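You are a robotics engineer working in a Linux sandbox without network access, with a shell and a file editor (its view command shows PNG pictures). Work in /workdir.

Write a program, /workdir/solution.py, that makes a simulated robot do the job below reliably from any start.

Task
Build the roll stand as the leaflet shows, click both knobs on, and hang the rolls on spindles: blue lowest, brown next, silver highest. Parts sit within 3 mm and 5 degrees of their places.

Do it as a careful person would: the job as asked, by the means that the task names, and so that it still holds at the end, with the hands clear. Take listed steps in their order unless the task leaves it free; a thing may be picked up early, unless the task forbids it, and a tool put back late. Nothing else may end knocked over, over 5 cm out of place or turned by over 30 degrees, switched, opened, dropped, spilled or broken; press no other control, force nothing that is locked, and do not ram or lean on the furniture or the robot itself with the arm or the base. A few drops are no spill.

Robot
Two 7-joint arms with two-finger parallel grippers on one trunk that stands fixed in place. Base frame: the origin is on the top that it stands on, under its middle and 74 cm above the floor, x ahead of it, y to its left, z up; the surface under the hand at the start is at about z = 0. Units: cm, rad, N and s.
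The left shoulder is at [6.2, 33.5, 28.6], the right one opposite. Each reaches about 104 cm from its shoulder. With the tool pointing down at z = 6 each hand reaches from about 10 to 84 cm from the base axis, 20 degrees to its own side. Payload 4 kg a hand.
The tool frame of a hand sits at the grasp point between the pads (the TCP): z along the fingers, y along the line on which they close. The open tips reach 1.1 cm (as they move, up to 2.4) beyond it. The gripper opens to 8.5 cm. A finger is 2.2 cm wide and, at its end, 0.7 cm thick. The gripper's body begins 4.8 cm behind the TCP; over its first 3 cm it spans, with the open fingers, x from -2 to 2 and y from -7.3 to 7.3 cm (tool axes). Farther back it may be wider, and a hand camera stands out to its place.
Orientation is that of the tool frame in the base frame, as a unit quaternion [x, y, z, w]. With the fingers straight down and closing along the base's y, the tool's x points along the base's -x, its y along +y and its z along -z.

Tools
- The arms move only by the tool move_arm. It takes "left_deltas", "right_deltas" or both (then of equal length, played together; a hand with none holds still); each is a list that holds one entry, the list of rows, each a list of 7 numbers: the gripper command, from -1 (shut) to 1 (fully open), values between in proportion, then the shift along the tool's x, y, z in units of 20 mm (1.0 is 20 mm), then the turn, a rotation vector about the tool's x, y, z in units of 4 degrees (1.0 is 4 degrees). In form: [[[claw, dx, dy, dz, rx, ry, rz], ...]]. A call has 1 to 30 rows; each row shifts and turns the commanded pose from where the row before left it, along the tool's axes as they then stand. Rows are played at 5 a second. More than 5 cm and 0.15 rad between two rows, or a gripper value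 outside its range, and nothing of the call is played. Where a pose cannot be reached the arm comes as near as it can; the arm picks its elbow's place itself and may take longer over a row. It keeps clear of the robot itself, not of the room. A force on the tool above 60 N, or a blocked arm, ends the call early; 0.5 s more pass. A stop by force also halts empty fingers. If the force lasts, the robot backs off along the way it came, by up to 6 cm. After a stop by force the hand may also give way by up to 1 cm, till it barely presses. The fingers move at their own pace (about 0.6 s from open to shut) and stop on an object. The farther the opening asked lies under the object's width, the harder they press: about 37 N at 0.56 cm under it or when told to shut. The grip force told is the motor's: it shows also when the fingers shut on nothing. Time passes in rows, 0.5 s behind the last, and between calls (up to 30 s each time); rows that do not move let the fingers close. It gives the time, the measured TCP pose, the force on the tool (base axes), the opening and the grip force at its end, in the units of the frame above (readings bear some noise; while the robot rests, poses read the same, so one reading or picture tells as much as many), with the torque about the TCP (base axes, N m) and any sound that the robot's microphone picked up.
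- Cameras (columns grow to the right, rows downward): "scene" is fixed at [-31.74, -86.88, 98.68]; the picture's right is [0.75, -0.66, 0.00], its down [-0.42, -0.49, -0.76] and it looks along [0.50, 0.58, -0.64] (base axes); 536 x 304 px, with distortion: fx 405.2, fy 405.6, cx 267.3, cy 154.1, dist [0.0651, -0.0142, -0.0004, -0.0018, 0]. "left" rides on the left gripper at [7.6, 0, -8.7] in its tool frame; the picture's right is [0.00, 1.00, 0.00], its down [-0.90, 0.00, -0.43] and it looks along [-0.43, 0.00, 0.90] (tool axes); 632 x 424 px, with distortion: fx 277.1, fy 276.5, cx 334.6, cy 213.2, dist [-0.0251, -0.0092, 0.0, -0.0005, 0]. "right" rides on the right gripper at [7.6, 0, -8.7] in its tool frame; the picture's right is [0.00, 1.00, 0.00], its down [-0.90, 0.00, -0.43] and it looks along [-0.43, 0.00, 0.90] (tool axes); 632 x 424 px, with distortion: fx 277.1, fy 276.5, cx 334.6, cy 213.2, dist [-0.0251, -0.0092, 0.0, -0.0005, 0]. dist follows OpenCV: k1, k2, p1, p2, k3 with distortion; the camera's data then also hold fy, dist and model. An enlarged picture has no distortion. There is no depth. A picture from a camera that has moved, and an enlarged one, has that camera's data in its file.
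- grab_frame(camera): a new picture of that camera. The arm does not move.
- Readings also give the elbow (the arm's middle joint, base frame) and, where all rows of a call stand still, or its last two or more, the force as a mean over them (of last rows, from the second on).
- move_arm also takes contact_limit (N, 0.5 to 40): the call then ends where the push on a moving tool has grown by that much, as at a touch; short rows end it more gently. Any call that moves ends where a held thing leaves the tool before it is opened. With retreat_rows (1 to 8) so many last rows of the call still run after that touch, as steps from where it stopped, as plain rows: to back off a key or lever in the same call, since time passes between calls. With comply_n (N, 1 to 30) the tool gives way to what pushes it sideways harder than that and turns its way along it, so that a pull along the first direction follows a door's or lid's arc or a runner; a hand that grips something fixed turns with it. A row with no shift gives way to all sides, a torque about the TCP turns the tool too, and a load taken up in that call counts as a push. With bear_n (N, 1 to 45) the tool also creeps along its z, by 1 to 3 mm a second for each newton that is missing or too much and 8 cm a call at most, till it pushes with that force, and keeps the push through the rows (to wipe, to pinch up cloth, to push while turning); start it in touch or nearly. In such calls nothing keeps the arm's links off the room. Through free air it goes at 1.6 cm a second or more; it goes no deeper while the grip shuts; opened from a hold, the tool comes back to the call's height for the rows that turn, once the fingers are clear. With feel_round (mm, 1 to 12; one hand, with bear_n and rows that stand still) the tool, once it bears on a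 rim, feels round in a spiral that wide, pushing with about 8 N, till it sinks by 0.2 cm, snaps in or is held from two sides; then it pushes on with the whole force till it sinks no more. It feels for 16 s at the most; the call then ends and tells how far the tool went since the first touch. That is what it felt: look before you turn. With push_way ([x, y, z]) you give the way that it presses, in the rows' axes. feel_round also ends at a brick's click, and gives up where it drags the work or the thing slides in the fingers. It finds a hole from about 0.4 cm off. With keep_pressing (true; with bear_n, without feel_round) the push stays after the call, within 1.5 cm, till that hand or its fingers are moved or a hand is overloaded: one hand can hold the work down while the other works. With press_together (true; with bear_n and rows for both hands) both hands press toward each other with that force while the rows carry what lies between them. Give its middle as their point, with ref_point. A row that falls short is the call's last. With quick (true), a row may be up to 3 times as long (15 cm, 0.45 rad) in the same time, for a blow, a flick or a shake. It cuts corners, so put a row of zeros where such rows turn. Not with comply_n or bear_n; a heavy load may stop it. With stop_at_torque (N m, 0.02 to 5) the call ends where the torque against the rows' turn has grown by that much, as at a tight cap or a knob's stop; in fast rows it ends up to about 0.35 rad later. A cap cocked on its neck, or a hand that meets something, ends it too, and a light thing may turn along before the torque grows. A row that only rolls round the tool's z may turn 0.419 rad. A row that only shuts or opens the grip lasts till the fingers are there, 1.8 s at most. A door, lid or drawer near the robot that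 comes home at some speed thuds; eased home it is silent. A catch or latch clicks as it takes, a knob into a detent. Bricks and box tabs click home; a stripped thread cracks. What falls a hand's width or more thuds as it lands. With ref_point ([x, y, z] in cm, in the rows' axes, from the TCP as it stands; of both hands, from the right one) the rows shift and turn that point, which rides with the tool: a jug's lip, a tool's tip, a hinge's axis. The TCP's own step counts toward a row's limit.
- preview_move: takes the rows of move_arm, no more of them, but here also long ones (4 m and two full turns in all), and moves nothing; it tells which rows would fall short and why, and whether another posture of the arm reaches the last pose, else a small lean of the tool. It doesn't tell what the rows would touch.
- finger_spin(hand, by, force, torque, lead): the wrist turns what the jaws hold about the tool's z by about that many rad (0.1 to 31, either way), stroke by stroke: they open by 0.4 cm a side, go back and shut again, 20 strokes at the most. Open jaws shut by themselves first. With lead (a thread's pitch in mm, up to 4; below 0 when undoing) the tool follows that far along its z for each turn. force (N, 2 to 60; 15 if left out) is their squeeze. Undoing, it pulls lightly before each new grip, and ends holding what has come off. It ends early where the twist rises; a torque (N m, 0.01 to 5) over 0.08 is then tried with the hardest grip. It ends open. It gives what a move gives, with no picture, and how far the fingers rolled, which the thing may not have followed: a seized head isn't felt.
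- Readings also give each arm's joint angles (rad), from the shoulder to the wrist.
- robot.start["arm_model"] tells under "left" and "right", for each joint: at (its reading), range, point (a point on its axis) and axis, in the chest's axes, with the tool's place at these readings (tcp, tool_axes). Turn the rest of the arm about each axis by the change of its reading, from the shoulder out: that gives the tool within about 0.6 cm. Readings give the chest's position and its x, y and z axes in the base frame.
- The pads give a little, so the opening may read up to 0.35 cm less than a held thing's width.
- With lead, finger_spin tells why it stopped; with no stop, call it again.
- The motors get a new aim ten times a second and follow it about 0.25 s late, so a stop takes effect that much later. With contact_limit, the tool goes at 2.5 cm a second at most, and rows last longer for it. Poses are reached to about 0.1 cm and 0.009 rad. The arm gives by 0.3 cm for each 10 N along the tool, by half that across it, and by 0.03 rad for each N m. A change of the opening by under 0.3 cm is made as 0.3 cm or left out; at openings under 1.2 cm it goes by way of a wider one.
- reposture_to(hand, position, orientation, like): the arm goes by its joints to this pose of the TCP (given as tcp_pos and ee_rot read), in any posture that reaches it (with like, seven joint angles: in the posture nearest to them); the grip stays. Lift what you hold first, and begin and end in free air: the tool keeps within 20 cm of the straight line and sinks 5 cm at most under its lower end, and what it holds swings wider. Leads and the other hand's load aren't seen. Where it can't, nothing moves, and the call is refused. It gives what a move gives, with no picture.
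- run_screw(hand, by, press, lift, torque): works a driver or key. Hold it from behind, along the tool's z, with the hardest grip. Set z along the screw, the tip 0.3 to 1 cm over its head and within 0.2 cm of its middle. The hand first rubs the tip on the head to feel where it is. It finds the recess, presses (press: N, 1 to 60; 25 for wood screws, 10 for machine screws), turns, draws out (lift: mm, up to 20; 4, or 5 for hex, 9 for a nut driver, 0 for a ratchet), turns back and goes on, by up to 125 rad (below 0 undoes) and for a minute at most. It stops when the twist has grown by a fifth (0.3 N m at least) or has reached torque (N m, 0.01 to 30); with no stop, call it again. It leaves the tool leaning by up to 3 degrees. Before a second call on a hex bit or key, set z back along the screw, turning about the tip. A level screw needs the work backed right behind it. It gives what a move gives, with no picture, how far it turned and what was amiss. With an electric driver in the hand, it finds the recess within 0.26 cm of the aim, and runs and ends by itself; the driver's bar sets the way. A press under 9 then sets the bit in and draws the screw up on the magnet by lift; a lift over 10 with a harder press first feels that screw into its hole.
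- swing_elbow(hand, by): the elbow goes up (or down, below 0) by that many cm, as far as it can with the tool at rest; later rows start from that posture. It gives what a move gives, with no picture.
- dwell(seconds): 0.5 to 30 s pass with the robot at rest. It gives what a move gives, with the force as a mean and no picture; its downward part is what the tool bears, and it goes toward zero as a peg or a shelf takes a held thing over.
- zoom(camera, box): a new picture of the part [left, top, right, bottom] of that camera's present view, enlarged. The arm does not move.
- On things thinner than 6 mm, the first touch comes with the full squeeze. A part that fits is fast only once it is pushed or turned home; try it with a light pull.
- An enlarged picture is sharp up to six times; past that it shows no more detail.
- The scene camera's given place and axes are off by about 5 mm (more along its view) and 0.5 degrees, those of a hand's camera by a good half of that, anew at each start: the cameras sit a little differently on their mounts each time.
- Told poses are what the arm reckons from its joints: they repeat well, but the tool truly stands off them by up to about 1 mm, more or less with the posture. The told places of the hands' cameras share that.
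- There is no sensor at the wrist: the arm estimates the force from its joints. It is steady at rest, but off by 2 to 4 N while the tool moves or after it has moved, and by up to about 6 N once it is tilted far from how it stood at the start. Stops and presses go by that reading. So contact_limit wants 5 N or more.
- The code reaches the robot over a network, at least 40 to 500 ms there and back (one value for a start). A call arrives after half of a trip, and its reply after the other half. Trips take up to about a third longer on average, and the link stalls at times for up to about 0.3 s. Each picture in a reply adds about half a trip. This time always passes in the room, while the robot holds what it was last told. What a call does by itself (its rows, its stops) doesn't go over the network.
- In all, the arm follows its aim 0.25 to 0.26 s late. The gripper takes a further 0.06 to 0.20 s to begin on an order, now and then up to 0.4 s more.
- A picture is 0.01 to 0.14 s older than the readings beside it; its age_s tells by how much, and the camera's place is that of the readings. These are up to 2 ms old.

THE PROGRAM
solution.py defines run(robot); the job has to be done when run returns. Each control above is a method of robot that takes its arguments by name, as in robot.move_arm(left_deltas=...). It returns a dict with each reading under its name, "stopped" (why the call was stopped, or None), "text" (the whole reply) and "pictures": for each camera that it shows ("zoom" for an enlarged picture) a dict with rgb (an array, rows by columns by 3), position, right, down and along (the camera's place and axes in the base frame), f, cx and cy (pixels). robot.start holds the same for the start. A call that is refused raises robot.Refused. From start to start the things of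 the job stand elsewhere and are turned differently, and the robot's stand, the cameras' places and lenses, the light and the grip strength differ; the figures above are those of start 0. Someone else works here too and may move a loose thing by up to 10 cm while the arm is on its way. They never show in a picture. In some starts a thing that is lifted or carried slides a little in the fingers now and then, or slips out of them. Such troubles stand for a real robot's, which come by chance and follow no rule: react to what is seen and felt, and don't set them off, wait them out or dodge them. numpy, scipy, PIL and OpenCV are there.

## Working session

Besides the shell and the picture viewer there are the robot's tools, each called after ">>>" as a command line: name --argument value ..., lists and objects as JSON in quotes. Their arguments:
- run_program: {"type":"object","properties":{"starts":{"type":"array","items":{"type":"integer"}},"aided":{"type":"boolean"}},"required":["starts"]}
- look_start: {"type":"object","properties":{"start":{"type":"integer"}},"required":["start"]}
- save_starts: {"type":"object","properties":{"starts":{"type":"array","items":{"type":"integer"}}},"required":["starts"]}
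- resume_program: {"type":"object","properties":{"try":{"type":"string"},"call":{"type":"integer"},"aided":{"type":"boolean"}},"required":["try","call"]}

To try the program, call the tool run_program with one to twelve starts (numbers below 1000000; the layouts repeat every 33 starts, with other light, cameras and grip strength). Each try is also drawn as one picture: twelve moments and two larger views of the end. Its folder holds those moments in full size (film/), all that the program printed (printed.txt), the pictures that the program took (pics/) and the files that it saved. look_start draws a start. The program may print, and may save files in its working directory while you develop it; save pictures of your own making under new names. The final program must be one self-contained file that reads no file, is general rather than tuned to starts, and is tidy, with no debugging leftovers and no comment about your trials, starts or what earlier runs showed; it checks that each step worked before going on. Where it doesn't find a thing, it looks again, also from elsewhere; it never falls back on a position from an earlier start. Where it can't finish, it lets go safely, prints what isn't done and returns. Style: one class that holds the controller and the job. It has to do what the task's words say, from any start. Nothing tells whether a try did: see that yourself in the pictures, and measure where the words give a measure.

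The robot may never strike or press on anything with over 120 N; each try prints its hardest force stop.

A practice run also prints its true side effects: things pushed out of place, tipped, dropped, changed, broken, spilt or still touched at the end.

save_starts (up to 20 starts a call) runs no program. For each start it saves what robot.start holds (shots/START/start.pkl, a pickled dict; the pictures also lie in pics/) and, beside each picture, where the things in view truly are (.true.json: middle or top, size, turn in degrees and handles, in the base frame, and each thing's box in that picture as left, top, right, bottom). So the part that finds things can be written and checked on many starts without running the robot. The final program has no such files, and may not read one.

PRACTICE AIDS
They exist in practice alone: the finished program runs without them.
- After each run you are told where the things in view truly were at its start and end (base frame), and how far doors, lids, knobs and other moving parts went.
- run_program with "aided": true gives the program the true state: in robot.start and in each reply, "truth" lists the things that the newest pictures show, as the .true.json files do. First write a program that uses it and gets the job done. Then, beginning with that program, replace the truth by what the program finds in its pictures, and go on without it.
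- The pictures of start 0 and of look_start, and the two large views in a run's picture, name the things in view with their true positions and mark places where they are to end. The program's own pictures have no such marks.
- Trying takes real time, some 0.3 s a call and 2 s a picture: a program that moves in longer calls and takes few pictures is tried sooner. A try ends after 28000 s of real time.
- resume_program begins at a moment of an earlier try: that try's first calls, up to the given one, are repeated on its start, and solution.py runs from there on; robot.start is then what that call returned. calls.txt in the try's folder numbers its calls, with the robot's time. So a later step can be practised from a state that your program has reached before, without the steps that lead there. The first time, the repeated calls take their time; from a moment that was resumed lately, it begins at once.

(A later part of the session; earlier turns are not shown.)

```bash
cd /workdir; cat > tab2.py <<'E'
import json,glob,pickle,sys
short={'roll stand base':'B','stepped end panel':'P','roll spindle':'S','small freezer bag roll':'blue','small parchment roll':'brn','small foil roll':'foil','notched rail':'rail','tie bar':'tie','stud knob':'K','roll stand leaflet':'L','grey draining board':'D'}
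for s in range(33):
    things={}
    for c in ['scene','left','right']:
        for t in json.load(open(f'shots/{s}/pics/000_{c}.true.json'))['things']:
            things[(t['name'],tuple(t['centre']))]=t
    out=[]
    seen=set()
    for nm in ['B','L','P','tie','blue','brn','foil','K']:
      for k in sorted(things):
        t=things[k]
        if short.get(t['name'])==nm:
            if nm=='P' and nm in seen: continue
            seen.add(nm)
            c=t['centre']
            out.append(f"{nm}({c[0]:.0f},{c[1]:.0f}"+(f",{c[2]:.1f}" if nm in('blue','brn','foil','K') else '')+(f";{t['yaw']:.0f}" if nm!='K' else '')+(f" t{t['tilt']}" if t['tilt'] else '')+")")
    oth=[k[0] for k in things if k[0] not in short]
    print(s,' '.join(out),oth or '')
E
python3 tab2.py
```

```text
0 B(32,3;-151) L(61,11;-91) P(42,36;-90) tie(44,-32;-90) blue(30,36,3.8;-90) brn(37,36,3.9;-90) foil(16,23,2.5;-171 t4) K(17,-36,1.1) 
1 B(27,19;-92) L(63,23;-91) P(41,52;-99) tie(44,-13;-90) blue(28,54,3.8;-99) brn(36,53,3.9;-99) foil(13,51,2.3;111 t6) K(12,-11,1.1) K(21,-6,2.1) 
2 B(30,14;62) L(63,10;-90) P(43,49;-92) tie(44,-22;-90) blue(31,49,3.8;-92) brn(38,49,3.9;-92) foil(14,47,2.4;-171 t4) K(9,-6,1.1) K(23,-18,2.1) 
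3 B(32,-3;83) L(58,-4;-91) P(37,35;-87) tie(39,-37;-90) blue(25,34,3.8;-87) brn(32,34,3.9;-87) foil(11,22,2.5;-175 t4) K(4,-45,1.1) 
4 B(34,-12;91) L(62,-10;-90) P(38,21;-98) tie(42,-43;-91) blue(31,7,3.0;174) brn(33,22,3.9;-98) foil(8,18,2.4;151 t4) K(12,-27,1.1) K(13,-39,1.1) 
5 B(37,14;-96) L(62,12;-90) P(44,45;-90) tie(44,-22;-90) blue(32,45,3.8;-90) brn(39,45,3.9;-90) foil(17,50,1.7;-89) K(15,-20,1.1) K(16,-7,1.1) 
6 B(29,22;-6) L(63,21;-90) P(44,57;-90) tie(44,-12;-90) blue(32,48,3.7;-88 t6) brn(39,57,3.9;-90) foil(15,47,1.7;101) K(7,-17,1.1) K(15,-14,1.1) 
7 B(25,-4;-91) L(57,-7;-90) P(38,32;-86) tie(38,-35;-91) blue(25,31,3.8;-86) brn(32,32,3.9;-86) foil(8,19,2.3;-28 t4) K(18,-41,2.1) 
8 B(30,-1;-88) L(58,1;-89) P(39,32;-88) tie(39,-37;-90) blue(26,32,3.8;-88) brn(34,32,3.9;-88) foil(11,21,2.4;-12 t4) 
9 B(32,-10;173) L(63,-6;-90) P(38,23;-86) tie(44,-42;-90) blue(26,22,3.8;-86) brn(33,23,3.9;-86) foil(10,21,2.4;18 t4) K(14,-38,1.1) K(25,-28,2.1) 
10 B(34,11;-96) L(62,12;-90) P(42,44;-98) tie(42,-25;-93) blue(30,46,3.8;-98) brn(37,45,3.9;-98) foil(14,49,2.4;16 t4) K(15,-11,1.1) K(22,-28,2.1) 
11 B(33,11;-1) L(63,9;-90) P(41,48;-93) tie(44,-22;-90) blue(29,49,3.8;-93) brn(36,49,3.9;-93) foil(17,37,2.7;-71) K(8,-16,1.1) K(10,-8,1.1) 
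12 B(29,11;98) L(63,12;-89) P(40,52;-71) tie(44,-22;-90) blue(28,48,3.8;-71) brn(35,50,3.9;-71) foil(7,48,1.8;-72 t84) K(5,-20,1.1) K(11,-9,1.1) 
13 B(34,6;178) L(62,6;-90) P(41,39;-94) tie(44,-27;-89) blue(29,40,3.8;-94) brn(36,39,3.9;-94) foil(22,40,3.5;-94) K(17,-12,1.1) K(22,-35,2.1) 
14 B(37,20;-6) L(62,22;-90) P(41,53;-99) tie(44,-12;-90) blue(29,55,3.8;-99) brn(36,54,3.9;-99) foil(12,54,2.3;-63 t5) K(19,-18,1.0 t90) K(23,-11,2.1) 
15 B(38,10;-92) L(62,13;-91) P(40,42;-89) tie(43,-26;-91) blue(16,55,3.0;16 t121) brn(35,42,3.9;-89) foil(20,29,3.0;83 t6) K(14,-16,1.1) K(21,-23,2.1) 
16 B(31,21;-12) L(62,22;-90) P(38,57;-88) tie(43,-11;-92) blue(25,56,3.8;-88) brn(32,56,3.9;-88) foil(11,50,2.4;60 t6) K(10,-14,1.1) K(24,-1,2.1) 
17 B(36,22;-89) L(62,22;-90) P(44,55;-90) tie(44,-11;-89) blue(32,55,3.8;-90) brn(39,55,3.9;-90) foil(14,50,1.7;115) K(10,2,1.1) K(17,1,1.1 t180) 
18 B(35,7;-84) L(62,6;-90) P(44,40;-90) tie(44,-28;-91) blue(32,49,3.6;-93 t6) brn(39,40,3.9;-90) foil(16,27,1.7;96) K(13,-28,1.1) K(18,-21,1.1) 
19 B(37,2;-78) L(63,5;-89) P(44,35;-90) tie(44,-32;-90) blue(32,35,3.8;-90) brn(39,35,3.9;-90) foil(19,42,1.7;-90) K(17,-21,1.1) K(22,-36,2.1) 
20 B(29,12;-161) L(63,5;-89) P(44,45;-90) tie(44,-22;-90) blue(32,45,3.8;-90) brn(39,45,3.9;-90) foil(16,38,1.7;-93) K(19,-7,1.1) 
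21 B(33,21;24) L(62,22;-90) P(44,55;-87) tie(44,-12;-90) blue(31,54,3.8;-87) brn(38,54,3.9;-87) foil(14,51,1.7;-83) K(12,-11,1.1) K(24,-2,2.1) 
22 B(28,20;-15) L(62,22;-90) P(42,53;-87) tie(44,-12;-90) blue(30,52,3.8;-87) brn(37,53,3.9;-87) foil(17,54,2.6;152 t5) K(17,3,1.1) K(18,-7,1.1) 
23 B(27,-2;-4) L(63,-3;-90) P(41,36;-80) tie(44,-32;-90) blue(29,33,3.8;-80) brn(36,35,3.9;-80) foil(17,12,1.7;10 t120) K(18,-20,1.1) K(21,-27,2.1) 
24 B(36,-6;4) L(62,2;-90) P(42,35;-85) tie(43,-36;-89) blue(30,34,3.8;-85) brn(37,35,3.9;-85) foil(15,21,2.4;4 t4) K(16,-34,1.1) K(22,-22,2.1) 
25 B(30,-11;168) L(62,-8;-90) P(42,28;-87) tie(44,-42;-90) blue(30,27,3.8;-87) brn(37,28,3.9;-87) foil(16,16,2.5;152 t5) K(16,-36,1.1) K(22,-41,2.1) 
26 B(28,23;-178) L(62,22;-90) P(41,60;-82) tie(44,-12;-90) blue(29,59,3.8;-82) brn(36,60,3.9;-82) foil(12,48,2.3;-130 t4) K(12,1,1.1) K(19,3,1.0 t90) 
27 B(33,-8;-2) L(62,-8;-90) P(44,25;-90) tie(43,-43;-91) blue(32,25,3.8;-90) brn(39,25,3.9;-90) K(15,-32,1.1) K(17,-40,1.1) 
28 B(30,23;-102) L(63,22;-89) P(44,55;-90) tie(43,-10;-87) blue(32,55,3.8;-90) brn(39,55,3.9;-90) foil(14,52,1.7;-98) K(6,-11,1.1) K(22,5,1.0 t90) 
29 B(30,13;84) L(61,17;-89) P(42,45;-92) tie(44,-22;-90) blue(29,46,3.8;-92) brn(37,46,3.9;-92) foil(22,46,3.5;-92) K(9,-23,1.1) K(15,-11,1.1) 
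30 B(34,10;-18) L(62,14;-90) P(39,46;-95) tie(43,-25;-89) blue(26,46,3.8;-95) brn(33,46,3.9;-95) foil(8,44,2.3;9 t3) K(5,-23,1.1) K(22,-10,2.1) 
31 B(30,10;3) L(63,11;-91) P(43,44;-83) tie(44,-22;-90) blue(30,42,3.8;-83) brn(38,43,3.9;-83) foil(15,44,2.4;171 t4) K(11,-16,1.1) K(17,-10,1.1) 
32 B(35,-11;-175) L(62,-8;-90) P(40,28;-77) tie(44,-44;-89) blue(28,25,3.8;-77) brn(35,27,3.9;-77) foil(15,17,2.4;-119 t6) K(17,-35,1.1) K(22,-47,2.1) 
```

```bash
cd /workdir; cat > solution.py <<'E'
import numpy as np, cv2
def run(robot):
    s=robot.start
    p=s['pictures']['scene']
    # leaflet zooms
    for i,box in enumerate([[220,0,330,60],[220,30,275,65],[270,30,335,65],[215,60,275,100],[270,55,340,100]]):
        pass
    r=robot.zoom(camera='scene',box=[220,0,440,130])
    for box in [[245,0,345,60],[330,20,430,80],[245,45,345,105],[310,60,410,120]]:
        r=robot.zoom(camera='scene',box=box)
        print({k:(v.shape if k=='rgb' else v) for k,v in r['pictures']['zoom'].items()})
    print(r['text'])
    r=robot.grab_frame(camera='left')
    print(r['text'])
    r=robot.preview_move(left_deltas=[[[1,0,0,0,0,0,0],[1,0,0,20,0,0,0],[1,0,0,0,0,30,0]]])
    print(r)
E
```

```text
(no output)
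```

>>> run_program --starts '[4]' --aided true

```text
start 4: the program ran to its end; ended at 1 s after 7 calls; force stops 0; side effects: none; picture: runs/004_start4/film.png
truly, at the start (base frame, cm): roll stand base middle [34.5, -11.9, 1.0], turned 91.0 degrees; stepped end panel middle [38.0, 21.0, 8.9], turned -98.0 degrees; stepped end panel middle [42.7, 20.3, 8.9], turned -98.0 degrees; roll spindle middle [27.6, -42.5, 2.6], turned -91.0 degrees; small freezer bag roll middle [31.4, 7.0, 3.0], turned 174.0 degrees; roll spindle middle [32.4, -42.6, 2.6], turned -91.0 degrees; small parchment roll middle [32.9, 21.7, 3.9], turned -98.0 degrees; roll spindle middle [37.2, -42.6, 2.6], turned -91.0 degrees; small foil roll middle [8.3, 17.8, 2.4], turned 151.0 degrees; notched rail middle [47.7, -42.7, 2.5], turned -91.0 degrees; tie bar middle [42.5, -42.7, 2.3], turned -91.0 degrees; stud knob middle [12.6, -39.1, 1.1], turned -131.0 degrees; stud knob middle [12.4, -27.0, 1.1], turned -58.0 degrees; roll stand leaflet middle [62.5, -9.7, 13.3], turned -90.0 degrees; grey draining board middle [34.9, -42.6, 1.2], turned -91.0 degrees
truly, at the end (base frame, cm): roll stand base middle [34.5, -11.9, 1.0], turned 91.0 degrees; stepped end panel middle [38.0, 21.0, 8.9], turned -98.0 degrees; stepped end panel middle [42.7, 20.3, 8.9], turned -98.0 degrees; roll spindle middle [27.6, -42.5, 2.6], turned -91.0 degrees; small freezer bag roll middle [31.4, 7.0, 3.0], turned 174.0 degrees; roll spindle middle [32.4, -42.6, 2.6], turned -91.0 degrees; small parchment roll middle [32.9, 21.7, 3.9], turned -98.0 degrees; roll spindle middle [37.2, -42.6, 2.6], turned -91.0 degrees; small foil roll middle [8.3, 17.8, 2.4], turned 151.0 degrees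; notched rail middle [47.7, -42.7, 2.5], turned -91.0 degrees; tie bar middle [42.5, -42.7, 2.3], turned -91.0 degrees; stud knob middle [12.6, -39.1, 1.1], turned -131.0 degrees; stud knob middle [12.4, -27.0, 1.1], turned -58.0 degrees; roll stand leaflet middle [62.5, -9.7, 13.3], turned -90.0 degrees; grey draining board middle [34.9, -42.6, 1.2], turned -91.0 degrees
rgb': (306, 536, 3)}
5.13 times; it has an f, cx and cy of its own
taken
{'stopped': None, 'text': 'left hand would fall short: row 3 (row 3: joint 4 at its end (1 is at the shoulder); short by 0.1 cm and 1.623 rad; no clear posture reaches the last pose from here)', 'left hand would fall short': 'row 3 (row 3: joint 4 at its end (1 is at the shoulder); short by 0.1 cm and 1.623 rad; no clear posture reaches the last pose from here)', 'truth': [{'name': 'roll stand base', 'centre': [34.5, -11.9, 1.0], 'size': [27.0, 22.0, 2.0], 'yaw': 91.0, 'tilt': 0, 'foot_top_z': [0.0, 2.0]}, {'name': 'stepped end panel', 'centre': [38.0, 21.0, 8.9], 'size': [21.0, 1.2, 15.7], 'yaw': -98.0, 'tilt': 0, 'foot_top_z': [1.0, 16.7]}, {'name': 'stepped end panel', 'centre': [42.7, 20.3, 8.9], 'size': [21.0, 1.2, 15.7], 'yaw': -98.0, 'tilt': 0, 'foot_top_z': [1.0, 16.7]}, {'name': 'roll spindle', 'centre': [27.6, -42.5, 2.6], 'size': [29.0, 1.6, 1.6], 'yaw': -91.0, 'tilt': 10, 'foot_top_z': [1.7, 3.5]}, {'name': 'small freezer bag roll', 'centre': [31.4, 7.0, 3.0], 'size': [20.0, 4.1, 4.1], 'yaw': 174.0, 'tilt': 0, 'foot_top_z': [1.0, 5.1]}, {'name': 'roll spindle', 'centre': [32.4, -42.6, 2.6], 'size': [29.0, 1.6, 1.6], 'yaw': -91.0, 'tilt': 10, 'foot_top_z': [1.7, 3.5]}, {'name': 'small parchment roll', 'centre': [32.9, 21.7, 3.9], 'size': [20.0, 4.3, 4.3], 'yaw': -98.0, 'tilt': 0, 'foot_top_z': [1.8, 6.1]}, {'name': 'roll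 spindle', 'centre': [37.2, -42.6, 2.6], 'size': [29.0, 1.6, 1.6], 'yaw': -91.0, 'tilt': 10, 'foot_top_z': [1.7, 3.5]}, {'name': 'small foil roll', 'centre': [8.3, 17.8, 2.4], 'size': [20.0, 3.5, 3.5], 'yaw': 151.0, 'tilt': 4, 'foot_top_z': [0.0, 4.8]}, {'name': 'notched rail', 'centre': [47.7, -42.7, 2.5], 'size': [26.6, 1.0, 3.0], 'yaw': -91.0, 'tilt': 0, 'foot_top_z': [1.0, 4.0]}, {'name': 'tie bar', 'centre': [42.5, -42.7, 2.3], 'size': [26.6, 2.8, 1.0], 'yaw': -91.0, 'tilt': 0, 'foot_top_z': [1.8, 2.8]}, {'name': 'stud knob', 'centre': [12.6, -39.1, 1.1], 'size': [2.1, 2.1, 2.1], 'yaw': -131.0, 'tilt': 0, 'foot_top_z': [0.0, 2.1]}, {'name': 'stud knob', 'centre': [12.4, -27.0, 1.1], 'size': [2.1, 2.1, 2.1], 'yaw': -58.0, 'tilt': 0, 'foot_top_z': [0.0, 2.1]}, {'name': 'roll stand leaflet', 'centre': [62.5, -9.7, 13.3], 'size': [42.0, 19.3, 26.5], 'yaw': -90.0, 'tilt': 0, 'foot_top_z': [0.0, 26.5]}, {'name': 'grey draining board', 'centre': [34.9, -42.6, 1.2], 'size': [30.0, 30.0, 2.4], 'yaw': -91.0, 'tilt': 0, 'foot_top_z': [0.0, 2.4]}], 'pictures': {}}
```

```bash
cd /workdir; ls -R runs/004_start4; cat runs/004_start4/calls.txt; cat runs/004_start4/printed.txt | cut -c1-600
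```

```text
runs/004_start4:
calls.txt
film
film.png
pics
printed.txt
solution.py

runs/004_start4/film:
00_0s.png
01_0s.png
02_0s.png
03_0s.png
04_0s.png
05_0s.png
06_1s.png
07_1s.png
08_1s.png
09_1s.png
10_1s.png
11_1s.png

runs/004_start4/pics:
000_left.json
000_left.png
000_right.json
000_right.png
000_scene.json
000_scene.png
001_zoom.json
001_zoom.png
002_zoom.json
002_zoom.png
003_zoom.json
003_zoom.png
004_zoom.json
004_zoom.png
005_zoom.json
005_zoom.png
006_left.json
006_left.png
1 0.1 s zoom
2 0.1 s zoom
3 0.3 s zoom
4 0.4 s zoom
5 0.5 s zoom
6 0.6 s grab_frame
7 0.7 s preview_move
{'position': array([  8.9 , -23.14, 112.07]), 'right': array([ 0.5266, -0.8501,  0.    ]), 'down': array([-0.8241, -0.5105, -0.2454]), 'along': array([ 0.2086,  0.1293, -0.9694]), 'f': 2019.7, 'cx': 124.3, 'cy': 792.4, 'age_s': 0.064, 'rgb': (306, 536, 3)}
{'position': array([  8.9 , -23.14, 112.07]), 'right': array([ 0.5266, -0.8501,  0.    ]), 'down': array([-0.8241, -0.5105, -0.2454]), 'along': array([ 0.2086,  0.1293, -0.9694]), 'f': 1995.4, 'cx': -305.7, 'cy': 682.3, 'age_s': 0.108, 'rgb': (306, 536, 3)}
{'position': array([  8.9 , -23.14, 112.07]), 'right': array([ 0.5266, -0.8501,  0.    ]), 'down': array([-0.8241, -0.5105, -0.2454]), 'along': array([ 0.2086,  0.1293, -0.9694]), 'f': 1998.0, 'cx': 125.8, 'cy': 557.8, 'age_s': 0.074, 'rgb': (306, 536, 3)}
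{'position': array([  8.9 , -23.14, 112.07]), 'right': array([ 0.5266, -0.8501,  0.    ]), 'down': array([-0.8241, -0.5105, -0.2454]), 'along': array([ 0.2086,  0.1293, -0.9694]), 'f': 1990.1, 'cx': -204.5, 'cy': 479.4, 'age_s': 0.108, 'rgb': (306, 536, 3)}
5.13 times; it has an f, cx and cy of its own
taken
{'stopped': None, 'text': 'left hand would fall short: row 3 (row 3: joint 4 at its end (1 is at the shoulder); short by 0.1 cm and 1.623 rad; no clear posture reaches the last pose from here)', 'left hand would fall short': 'row 3 (row 3: joint 4 at its end (1 is at the shoulder); short by 0.1 cm and 1.623 rad; no clear posture reaches the last pose from here)', 'truth': [{'name': 'roll stand base', 'centre': [34.5, -11.9, 1.0], 'size': [27.0, 22.0, 2.0], 'yaw': 91.0, 'tilt': 0, 'foot_top_z': [0.0, 2.0]}, {'name': 'stepped end panel', 'centre': [38.0, 21.0, 8.9], 'size': [21.0, 1.2, 15.7], 'y
```

```bash
cd /workdir; cat > mont.py <<'E'
import sys,cv2,numpy as np
# mont.py out cols scale files...
out,cols,sc=sys.argv[1],int(sys.argv[2]),float(sys.argv[3])
ims=[cv2.imread(f) for f in sys.argv[4:]]
ims=[cv2.resize(i,None,fx=sc,fy=sc,interpolation=cv2.INTER_CUBIC if sc>1 else cv2.INTER_AREA) for i in ims]
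h=max(i.shape[0] for i in ims);w=max(i.shape[1] for i in ims)
rows=(len(ims)+cols-1)//cols
M=np.zeros((rows*h,cols*w,3),np.uint8)
for k,(i,f) in enumerate(zip(ims,sys.argv[4:])):
    i=i.copy();cv2.putText(i,f.split('/')[-1][:-4],(3,14),0,0.5,(0,255,255),1)
    M[k//cols*h:k//cols*h+i.shape[0],k%cols*w:k%cols*w+i.shape[1]]=i
cv2.imwrite(out,M)
E
python3 mont.py pics/m.png 2 1.5 runs/004_start4/pics/00[2-5]_zoom.png
```

```text
(no output)
```

View /workdir/pics/m.png

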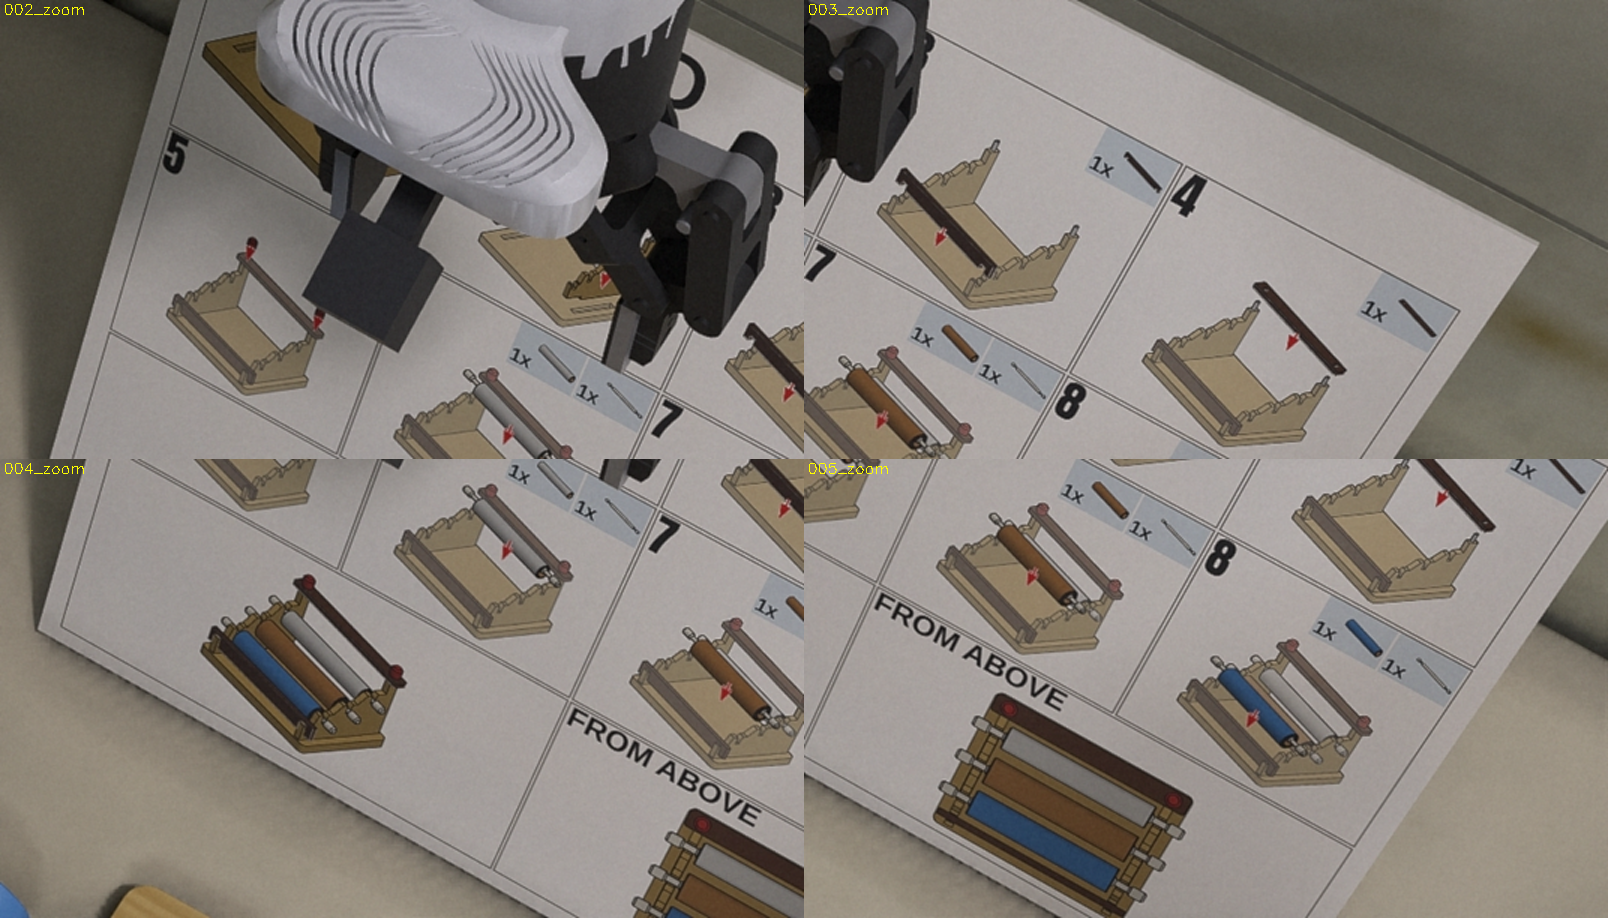

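```bash
cd /workdir; mkdir -p dev; cat > dev/mini.py <<'E'
import numpy as np, cv2, time, pickle, os
from scipy.spatial.transform import Rotation as Rot
DOWN=np.diag([-1.,1,-1])
def rz(d): return Rot.from_euler('z',d,degrees=True).as_matrix()
def ry(d): return Rot.from_euler('y',d,degrees=True).as_matrix()
def rx(d): return Rot.from_euler('x',d,degrees=True).as_matrix()
class M:
    def __init__(s,robot):
        s.r=robot; s.last=robot.start; s.g={'left':1,'right':1}
    def pose(s,h):
        return np.array(s.last[h+'_tcp_pos']),Rot.from_quat(s.last[h+'_ee_rot']).as_matrix()
    def go(s,h,p,R=None,g=None,step=4.0,**kw):
        p0,R0=s.pose(h); p=np.array(p,float)
        if R is None: R=R0
        if g is not None: s.g[h]=g
        rv=Rot.from_matrix(R0.T@R).as_rotvec()
        n=int(max(1,np.ceil(np.linalg.norm(p-p0)/step),np.ceil(np.linalg.norm(rv)/0.13)))
        rows=[];Rc=R0
        for i in range(n):
            d=Rc.T@(p-p0)/n
            rows.append([s.g[h]]+list(d/2)+list(np.degrees(rv/n)/4))
            Rc=Rc@Rot.from_rotvec(rv/n).as_matrix()
        for i in range(0,n,30):
            t=time.time()
            s.last=s.r.move_arm(**{h+'_deltas':[rows[i:i+30]]},**kw)
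        p1,R1=s.pose(h)
        print('go',h,np.round(p,2),'err',np.round(p1-p,2),round(np.degrees(Rot.from_matrix(R1.T@R).magnitude()),2),s.last['stopped'],list(s.last['pictures']),'t',s.last['t'],round(time.time()-t,1),'F',s.last[h+'_force'],'w',s.last[h+'_grip_width'])
    def view(s,h,target,dist,az=0,tilt=0):
        # camera looks at target from dist; tilt 0 = straight down
        R=rz(az)@ry(25.5-tilt)@DOWN
        a=R@np.array([-.43,0,.9]);a/=np.linalg.norm(a)
        c=np.array(target)-a*dist
        s.go(h,c-R@np.array([7.6,0,-8.7]),R)
    def zoomat(s,h,target,z):
        p=s.r.grab_frame(camera=h)['pictures'][h] if h not in s.last['pictures'] else s.last['pictures'][h]
        d=np.array(target)-p['position']
        u=p['cx']+p['f']*d@p['right']/(d@p['along']); v=p['cy']+p['f']*d@p['down']/(d@p['along'])
        w,hh=632/z/2,424/z/2
        u=np.clip(u,w,632-w);v=np.clip(v,hh,424-hh)
        return s.r.zoom(camera=h,box=[int(u-w),int(v-hh),int(u+w),int(v+hh)])
E
cat dev/mini.py > solution.py; cat >> solution.py <<'E'
def run(robot):
    m=M(robot)
    print(os.getcwd(), os.path.exists('/workdir/dev/mini.py'))
    # leaflet by right hand
    m.go('right',[35,-5,36])
    print(m.last['text'])
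    m.view('right',[62.5,11.5,14],34,az=0,tilt=45)
    for y in [26,11.5,-3]:
        m.zoomat('right',[65,y,18],3.5)
    for y in [26,11.5,-3]:
        m.zoomat('right',[61,y,11],3.5)
    for y in [21,2]:
        m.zoomat('right',[56,y,4],4)
    m.view('right',[36.6,13.7,2],32,az=0,tilt=0)
    m.zoomat('right',[36.6,13.7,2],1.3)
    m.go('right',[40,-22,35],DOWN)
    m.view('right',[38,-22,2],32,az=0,tilt=0)
    m.zoomat('right',[38,-22,2],1.3)
E
```

```text
(no output)
```

>>> run_program --starts '[5]'

```text
start 5: the program ran to its end; ended at 13 s after 25 calls; force stops 0; side effects: none; picture: runs/005_start5/film.png
truly, at the start (base frame, cm): roll stand base middle [36.6, 13.7, 1.0], turned -96.0 degrees; stepped end panel middle [44.5, 45.0, 8.9], turned -90.0 degrees; stepped end panel middle [49.2, 45.0, 8.9], turned -90.0 degrees; roll spindle middle [28.7, -22.0, 2.6], turned -90.0 degrees; small freezer bag roll middle [32.0, 45.0, 3.8], turned -90.0 degrees; roll spindle middle [33.5, -22.0, 2.6], turned -90.0 degrees; small parchment roll middle [39.3, 45.0, 3.9], turned -90.0 degrees; roll spindle middle [38.3, -22.0, 2.6], turned -90.0 degrees; small foil roll middle [16.8, 50.5, 1.7], turned -89.0 degrees; notched rail middle [48.8, -22.0, 2.5], turned -90.0 degrees; tie bar middle [43.6, -22.0, 2.3], turned -90.0 degrees; stud knob middle [15.1, -19.8, 1.1], turned -119.0 degrees; stud knob middle [15.5, -6.9, 1.1], turned 91.0 degrees; grey draining board middle [36.0, -22.0, 1.2], turned -90.0 degrees; grey draining board middle [36.0, 45.0, 1.8], turned -90.0 degrees; roll stand leaflet middle [62.5, 11.5, 13.3], turned -90.0 degrees
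truly, at the end (base frame, cm): roll stand base middle [36.6, 13.7, 1.0], turned -96.0 degrees; stepped end panel middle [44.5, 45.0, 8.9], turned -90.0 degrees; stepped end panel middle [49.2, 45.0, 8.9], turned -90.0 degrees; roll spindle middle [28.7, -22.0, 2.6], turned -90.0 degrees; small freezer bag roll middle [32.0, 45.0, 3.8], turned -90.0 degrees; roll spindle middle [33.5, -22.0, 2.6], turned -90.0 degrees; small parchment roll middle [39.3, 45.0, 3.9], turned -90.0 degrees; roll spindle middle [38.3, -22.0, 2.6], turned -90.0 degrees; small foil roll middle [16.8, 50.5, 1.7], turned -89.0 degrees; notched rail middle [48.8, -22.0, 2.5], turned -90.0 degrees; tie bar middle [43.6, -22.0, 2.3], turned -90.0 degrees; stud knob middle [15.1, -19.8, 1.1], turned -119.0 degrees; stud knob middle [15.5, -6.9, 1.1], turned 91.0 degrees; grey draining board middle [36.0, -22.0, 1.2], turned -90.0 degrees; grey draining board middle [36.0, 45.0, 1.8], turned -90.0 degrees; roll stand leaflet middle [62.5, 11.5, 13.3], turned -90.0 degrees
/workdir/runs/005_start5 True
go right [35. -5. 36.] err [0.01 0.01 0.  ] 0.11 None [] t 1.5 1.9 F [-0.6, -0.4, 0.4] w 8.5
t: 1.5
left_tcp_pos: [28.94, 59.46, 28.45]
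left_ee_rot: [0.0, 1.0, 0.0, 0.0]
left_force: [-0.1, 0.0, 0.0]
left_ft_torque: [0.01, 0.0, 0.0]
left_grip_width: 8.5
left_grasp_force: 0.1
left_joint angles: [-0.941, 0.134, -0.093, 1.789, 0.012, 1.218, -2.297]
left_elbow: [8.9, 37.89, 70.32]
right_tcp_pos: [35.01, -4.99, 36.0]
right_ee_rot: [0.0, 1.0, 0.0, 0.001]
right_force: [-0.6, -0.4, 0.4]
right_ft_torque: [0.05, -0.04, -0.09]
right_grip_width: 8.5
right_grasp_force: 0.0
right_joint angles: [0.234, 0.288, -0.73, 1.426, 0.192, 1.499, 2.187]
right_elbow: [17.41, -30.99, 69.0]
right joints allow a turn about the tool's z of: [5.411, -1.571]
chest position: [0.0, -0.02, 28.56]
chest axes: [[1.0, 0.0, 0.0], [0.0, 1.0, 0.0], [0.0, 0.0, 1.0]]
go right [48.51 11.5  32.36] err [ 0.01  0.   -0.01] 0.71 None [] t 3.4 2.2 F [-1.3, 1.7, 0.8] w 8.5
go right [39.69 13.7  22.88] err [0.11 0.04 0.01] 0.85 None [] t 8.2 1.9 F [-0.5, 0.5, 1.1] w 8.5
go right [ 40. -22.  35.] err [ 0.   -0.02  0.03] 0.16 None [] t 11.1 2.9 F [0.4, 1.2, 0.4] w 8.5
go right [ 41.09 -22.    22.88] err [ 0.01  0.05 -0.1 ] 0.54 None [] t 12.7 2.7 F [-0.8, -0.4, 0.7] w 8.5
```

```bash
cd /workdir; ls runs/005_start5/pics/*.png | tr '\n' ' '; python3 - <<'E'
import cv2,glob,numpy as np
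fs=sorted(glob.glob('runs/005_start5/pics/*zoom.png'))
ims=[cv2.rotate(cv2.imread(f),cv2.ROTATE_180) for f in fs]
print([i.shape for i in ims])
ims=[cv2.resize(i,(632,424)) for i in ims]
cv2.imwrite('pics/m.png',np.vstack([np.hstack(ims[0:3]),np.hstack(ims[3:6]),np.hstack(ims[6:9])]))
cv2.imwrite('pics/m2.png',cv2.resize(np.hstack(ims[8:10]),None,fx=1.5,fy=1.5,interpolation=cv2.INTER_CUBIC))
E
```

```text
runs/005_start5/pics/000_left.png runs/005_start5/pics/000_right.png runs/005_start5/pics/000_scene.png runs/005_start5/pics/003_right.png runs/005_start5/pics/004_zoom.png runs/005_start5/pics/005_right.png runs/005_start5/pics/006_zoom.png runs/005_start5/pics/007_right.png runs/005_start5/pics/008_zoom.png runs/005_start5/pics/009_right.png runs/005_start5/pics/010_zoom.png runs/005_start5/pics/011_right.png runs/005_start5/pics/012_zoom.png runs/005_start5/pics/014_right.png runs/005_start5/pics/015_zoom.png runs/005_start5/pics/016_right.png runs/005_start5/pics/017_zoom.png runs/005_start5/pics/018_right.png runs/005_start5/pics/019_zoom.png runs/005_start5/pics/021_right.png runs/005_start5/pics/022_zoom.png runs/005_start5/pics/026_right.png runs/005_start5/pics/027_zoom.png [(421, 632, 3), (421, 632, 3), (421, 632, 3), (421, 632, 3), (421, 632, 3), (421, 632, 3), (421, 632, 3), (421, 632, 3), (421, 632, 3), (421, 632, 3)]
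```

View /workdir/pics/m.png

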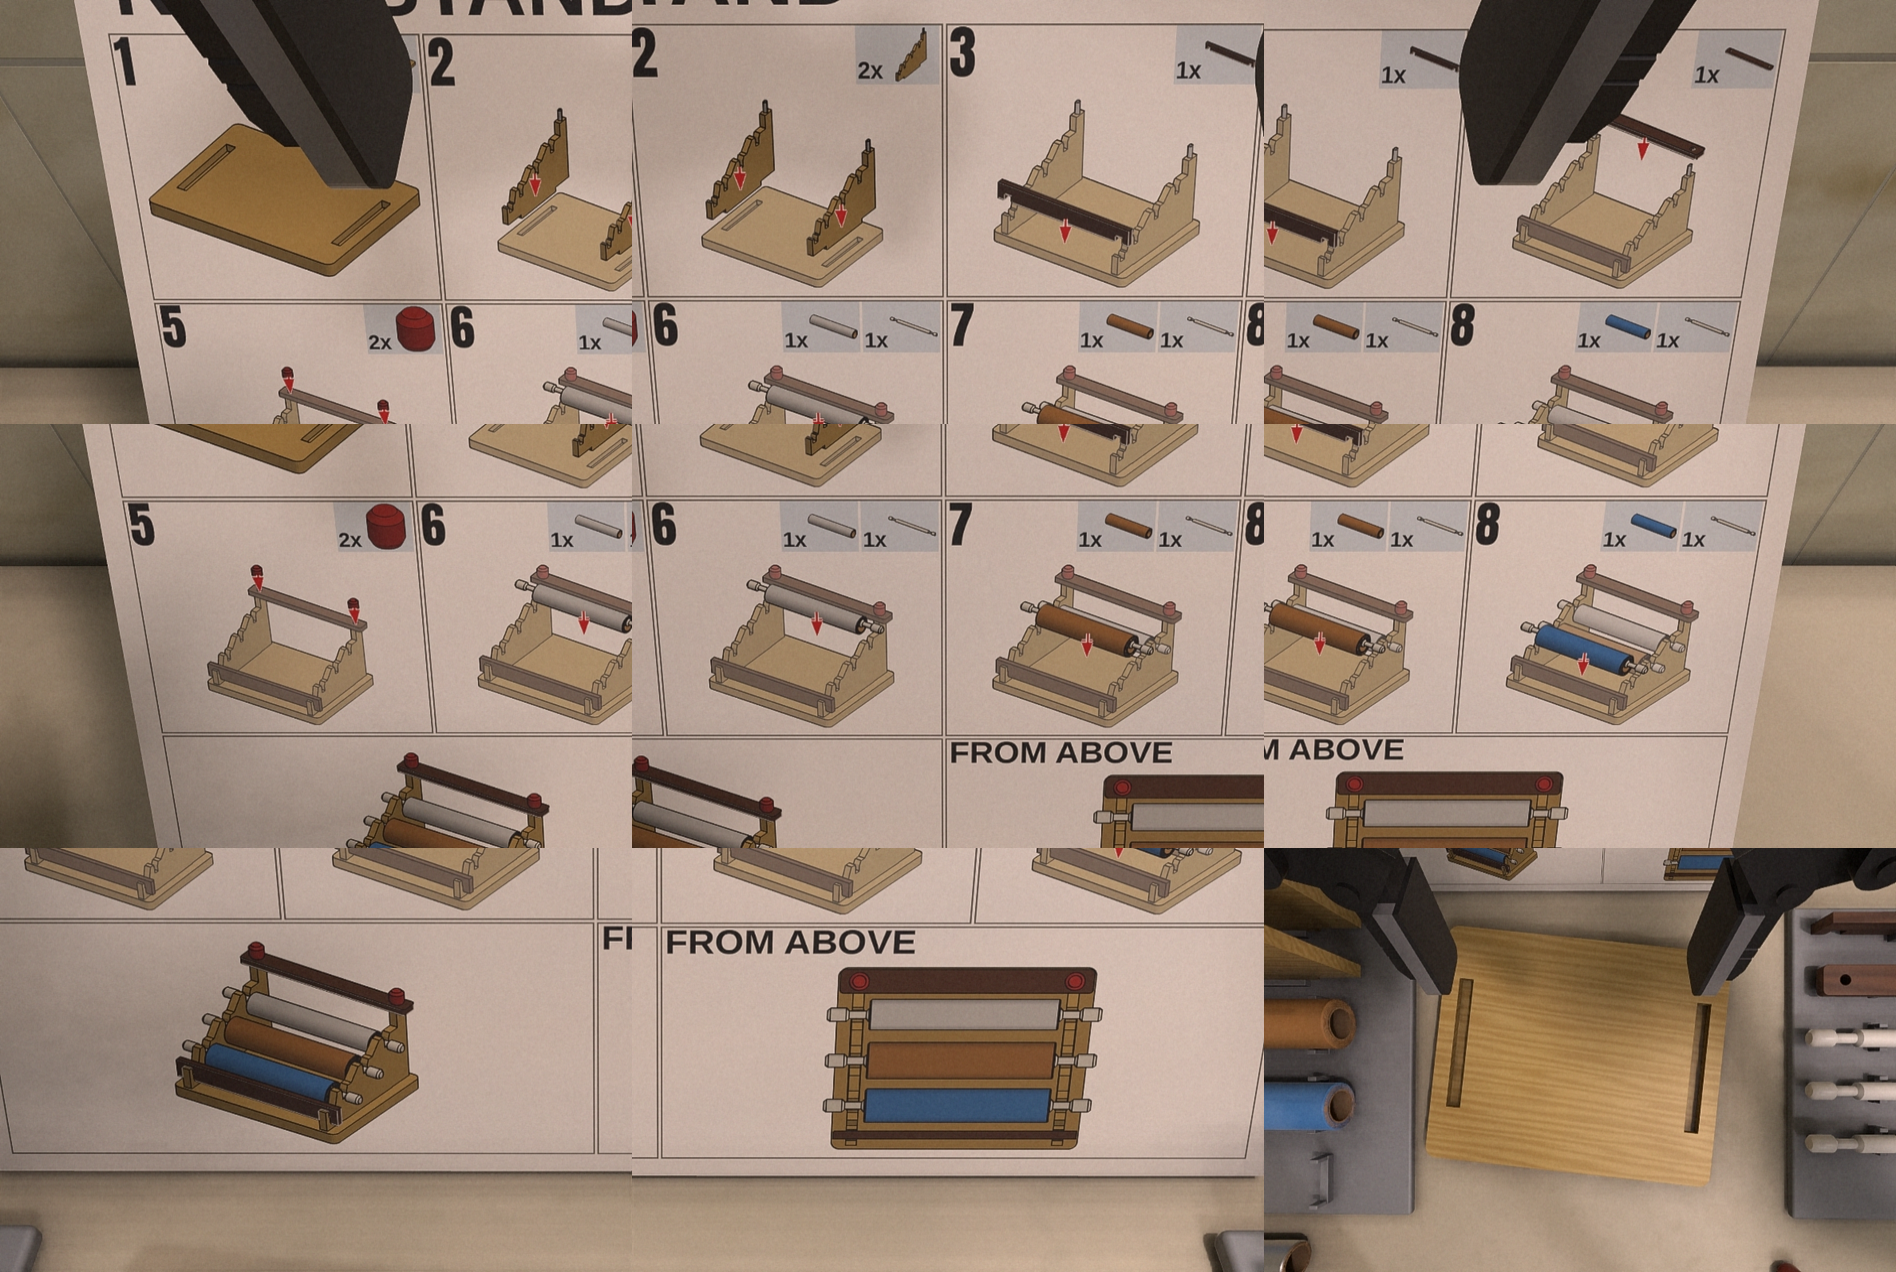

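View /workdir/pics/m2.png

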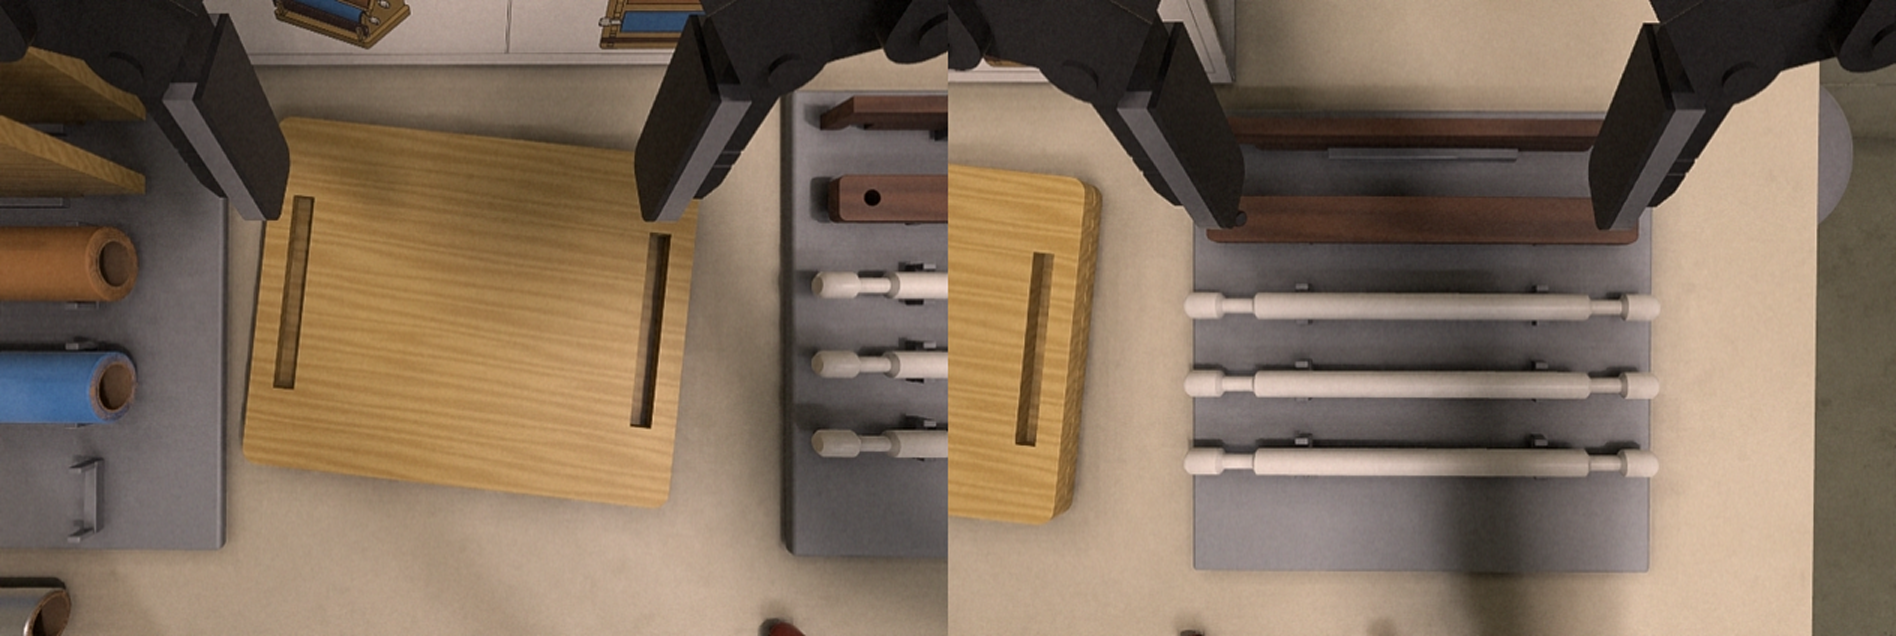

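```bash
cd /workdir; cat dev/mini.py > solution.py; cat >> solution.py <<'E'
def run(robot):
    m=M(robot)
    def shot(h,t,zs):
        p=robot.grab_frame(camera=h)['pictures'][h]
        for tt,z in zs:
            d=np.array(tt)-p['position']
            u=p['cx']+p['f']*d@p['right']/(d@p['along']); v=p['cy']+p['f']*d@p['down']/(d@p['along'])
            w,hh=632/z/2,424/z/2
            u=np.clip(u,w,632-w);v=np.clip(v,hh,424-hh)
            robot.zoom(camera=h,box=[int(u-w),int(v-hh),int(u+w),int(v+hh)])
    m.go('left',[35,45,35],DOWN,g=1)
    # panels side view
    R=ry(-35)@DOWN
    m.go('left',[34,45,21],R)
    shot('left',0,[([44,45,9],1.6),([44,38,13],4),([44,45,9],4),([44,52,5],4)])
    m.go('left',[45,45,28],DOWN)
    shot('left',0,[([46,45,9],1.8),([46,36,15],5)])
    # rail
    m.go('right',[42,-22,12],ry(-35)@DOWN,g=1)
    shot('right',0,[([48.8,-11,2.5],4),([48.8,-33,2.5],4)])
    m.go('right',[42,-12,14],DOWN)
    m.go('right',[44,-12,10],ry(-20)@DOWN)
    shot('right',0,[([48.8,-11,2.5],4),([43.6,-11,2.5],4)])
    m.go('right',[43,-11,10],ry(15)@DOWN)
    shot('right',0,[([43.6,-11,2.5],4),([38.3,-11,2.5],3),([33.5,-11,2.5],3)])
    m.go('right',[30,-7,20],DOWN)
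    m.go('right',[21,-7,8],DOWN)
    shot('right',0,[([15.5,-6.9,1.1],6)])
    m.go('right',[15,-7,6],DOWN)
    shot('right',0,[([15.5,-6.9,1.1],6)])
E
```

```text
(no output)
```

>>> run_program --starts '[5]'

```text
start 5: the program ran to its end; ended at 26 s after 32 calls; force stops 0; side effects: none; picture: runs/006_start5/film.png
truly, at the start (base frame, cm): roll stand base middle [36.6, 13.7, 1.0], turned -96.0 degrees; stepped end panel middle [44.5, 45.0, 8.9], turned -90.0 degrees; stepped end panel middle [49.2, 45.0, 8.9], turned -90.0 degrees; roll spindle middle [28.7, -22.0, 2.6], turned -90.0 degrees; small freezer bag roll middle [32.0, 45.0, 3.8], turned -90.0 degrees; roll spindle middle [33.5, -22.0, 2.6], turned -90.0 degrees; small parchment roll middle [39.3, 45.0, 3.9], turned -90.0 degrees; roll spindle middle [38.3, -22.0, 2.6], turned -90.0 degrees; small foil roll middle [16.8, 50.5, 1.7], turned -89.0 degrees; notched rail middle [48.8, -22.0, 2.5], turned -90.0 degrees; tie bar middle [43.6, -22.0, 2.3], turned -90.0 degrees; stud knob middle [15.1, -19.8, 1.1], turned -119.0 degrees; stud knob middle [15.5, -6.9, 1.1], turned 91.0 degrees; grey draining board middle [36.0, -22.0, 1.2], turned -90.0 degrees; grey draining board middle [36.0, 45.0, 1.8], turned -90.0 degrees; roll stand leaflet middle [62.5, 11.5, 13.3], turned -90.0 degrees
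truly, at the end (base frame, cm): roll stand base middle [36.6, 13.7, 1.0], turned -96.0 degrees; stepped end panel middle [44.5, 45.0, 8.9], turned -90.0 degrees; stepped end panel middle [49.2, 45.0, 8.9], turned -90.0 degrees; roll spindle middle [28.7, -22.0, 2.6], turned -90.0 degrees; small freezer bag roll middle [32.0, 45.0, 3.8], turned -90.0 degrees; roll spindle middle [33.5, -22.0, 2.6], turned -90.0 degrees; small parchment roll middle [39.3, 45.0, 3.9], turned -90.0 degrees; roll spindle middle [38.3, -22.0, 2.6], turned -90.0 degrees; small foil roll middle [16.8, 50.5, 1.7], turned -89.0 degrees; notched rail middle [48.8, -22.0, 2.5], turned -90.0 degrees; tie bar middle [43.6, -22.0, 2.3], turned -90.0 degrees; stud knob middle [15.1, -19.8, 1.1], turned -119.0 degrees; stud knob middle [15.5, -6.9, 1.1], turned 91.0 degrees; grey draining board middle [36.0, -22.0, 1.2], turned -90.0 degrees; grey draining board middle [36.0, 45.0, 1.8], turned -90.0 degrees; roll stand leaflet middle [62.5, 11.5, 13.3], turned -90.0 degrees
go left [35. 45. 35.] err [ 0.02 -0.05  0.01] 0.11 None [] t 1.7 1.2 F [-2.4, -1.7, 0.4] w 8.5
go left [34. 45. 21.] err [0.03 0.01 0.02] 0.51 None [] t 5.8 2.5 F [-1.8, -1.4, 0.1] w 8.5
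go left [45. 45. 28.] err [-0.08  0.09 -0.02] 0.58 None [] t 9.4 2.3 F [-2.0, -2.4, -1.5] w 8.5
go right [ 42. -22.  12.] err [0.11 0.24 0.03] 0.46 None [] t 14.5 4.0 F [-0.7, 1.9, 0.5] w 8.5
go right [ 42. -12.  14.] err [-0.13 -0.2   0.01] 0.41 None [] t 16.6 1.5 F [-1.2, 0.3, 1.0] w 8.5
go right [ 44. -12.  10.] err [ 0.    0.01 -0.03] 0.49 None [] t 18.0 1.2 F [-0.9, 0.5, 0.6] w 8.5
go right [ 43. -11.  10.] err [-0.07  0.03  0.04] 0.35 None [] t 20.1 1.5 F [-0.6, -0.2, 0.4] w 8.5
go right [30. -7. 20.] err [ 0.03 -0.05 -0.09] 0.36 None [] t 22.6 1.5 F [-0.1, -0.1, 0.9] w 8.5
go right [21. -7.  8.] err [-0.14  0.01  0.1 ] 0.26 None [] t 24.0 1.3 F [0.3, 0.1, 1.4] w 8.5
go right [15. -7.  6.] err [0.04 0.02 0.01] 0.16 None [] t 25.4 1.0 F [1.2, 0.9, -0.7] w 8.5
```

```bash
cd /workdir; cat > mont.py <<'E'
import sys,cv2,numpy as np,os
# mont.py out cols scale files...   (env R=1 turns by 180 deg)
out,cols,sc=sys.argv[1],int(sys.argv[2]),float(sys.argv[3])
ims=[cv2.imread(f) for f in sys.argv[4:]]
if os.environ.get('R'): ims=[cv2.rotate(i,cv2.ROTATE_180) for i in ims]
if os.environ.get('G'): ims=[(255*(i/255.)**float(os.environ['G'])).astype(np.uint8) for i in ims]
ims=[cv2.resize(i,None,fx=sc,fy=sc,interpolation=cv2.INTER_CUBIC if sc>1 else cv2.INTER_AREA) for i in ims]
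h=max(i.shape[0] for i in ims);w=max(i.shape[1] for i in ims)
rows=(len(ims)+cols-1)//cols
M=np.zeros((rows*h,cols*w,3),np.uint8)
for k,(i,f) in enumerate(zip(ims,sys.argv[4:])):
    i=i.copy();cv2.putText(i,f.split('/')[-1][:-4],(3,14),0,0.5,(0,255,255),1)
    M[k//cols*h:k//cols*h+i.shape[0],k%cols*w:k%cols*w+i.shape[1]]=i
cv2.imwrite(out,M)
E
fs=$(ls runs/006_start5/pics/*zoom.png); echo $fs; R=1 G=0.75 python3 mont.py pics/m.png 3 1 $(echo $fs | cut -d' ' -f1-6);  R=1 G=0.7 python3 mont.py pics/m2.png 3 1 $(echo $fs | cut -d' ' -f7-)
```

```text
runs/006_start5/pics/005_zoom.png runs/006_start5/pics/006_zoom.png runs/006_start5/pics/007_zoom.png runs/006_start5/pics/008_zoom.png runs/006_start5/pics/011_zoom.png runs/006_start5/pics/012_zoom.png runs/006_start5/pics/016_zoom.png runs/006_start5/pics/017_zoom.png runs/006_start5/pics/021_zoom.png runs/006_start5/pics/022_zoom.png runs/006_start5/pics/026_zoom.png runs/006_start5/pics/027_zoom.png runs/006_start5/pics/028_zoom.png runs/006_start5/pics/032_zoom.png runs/006_start5/pics/036_zoom.png
```

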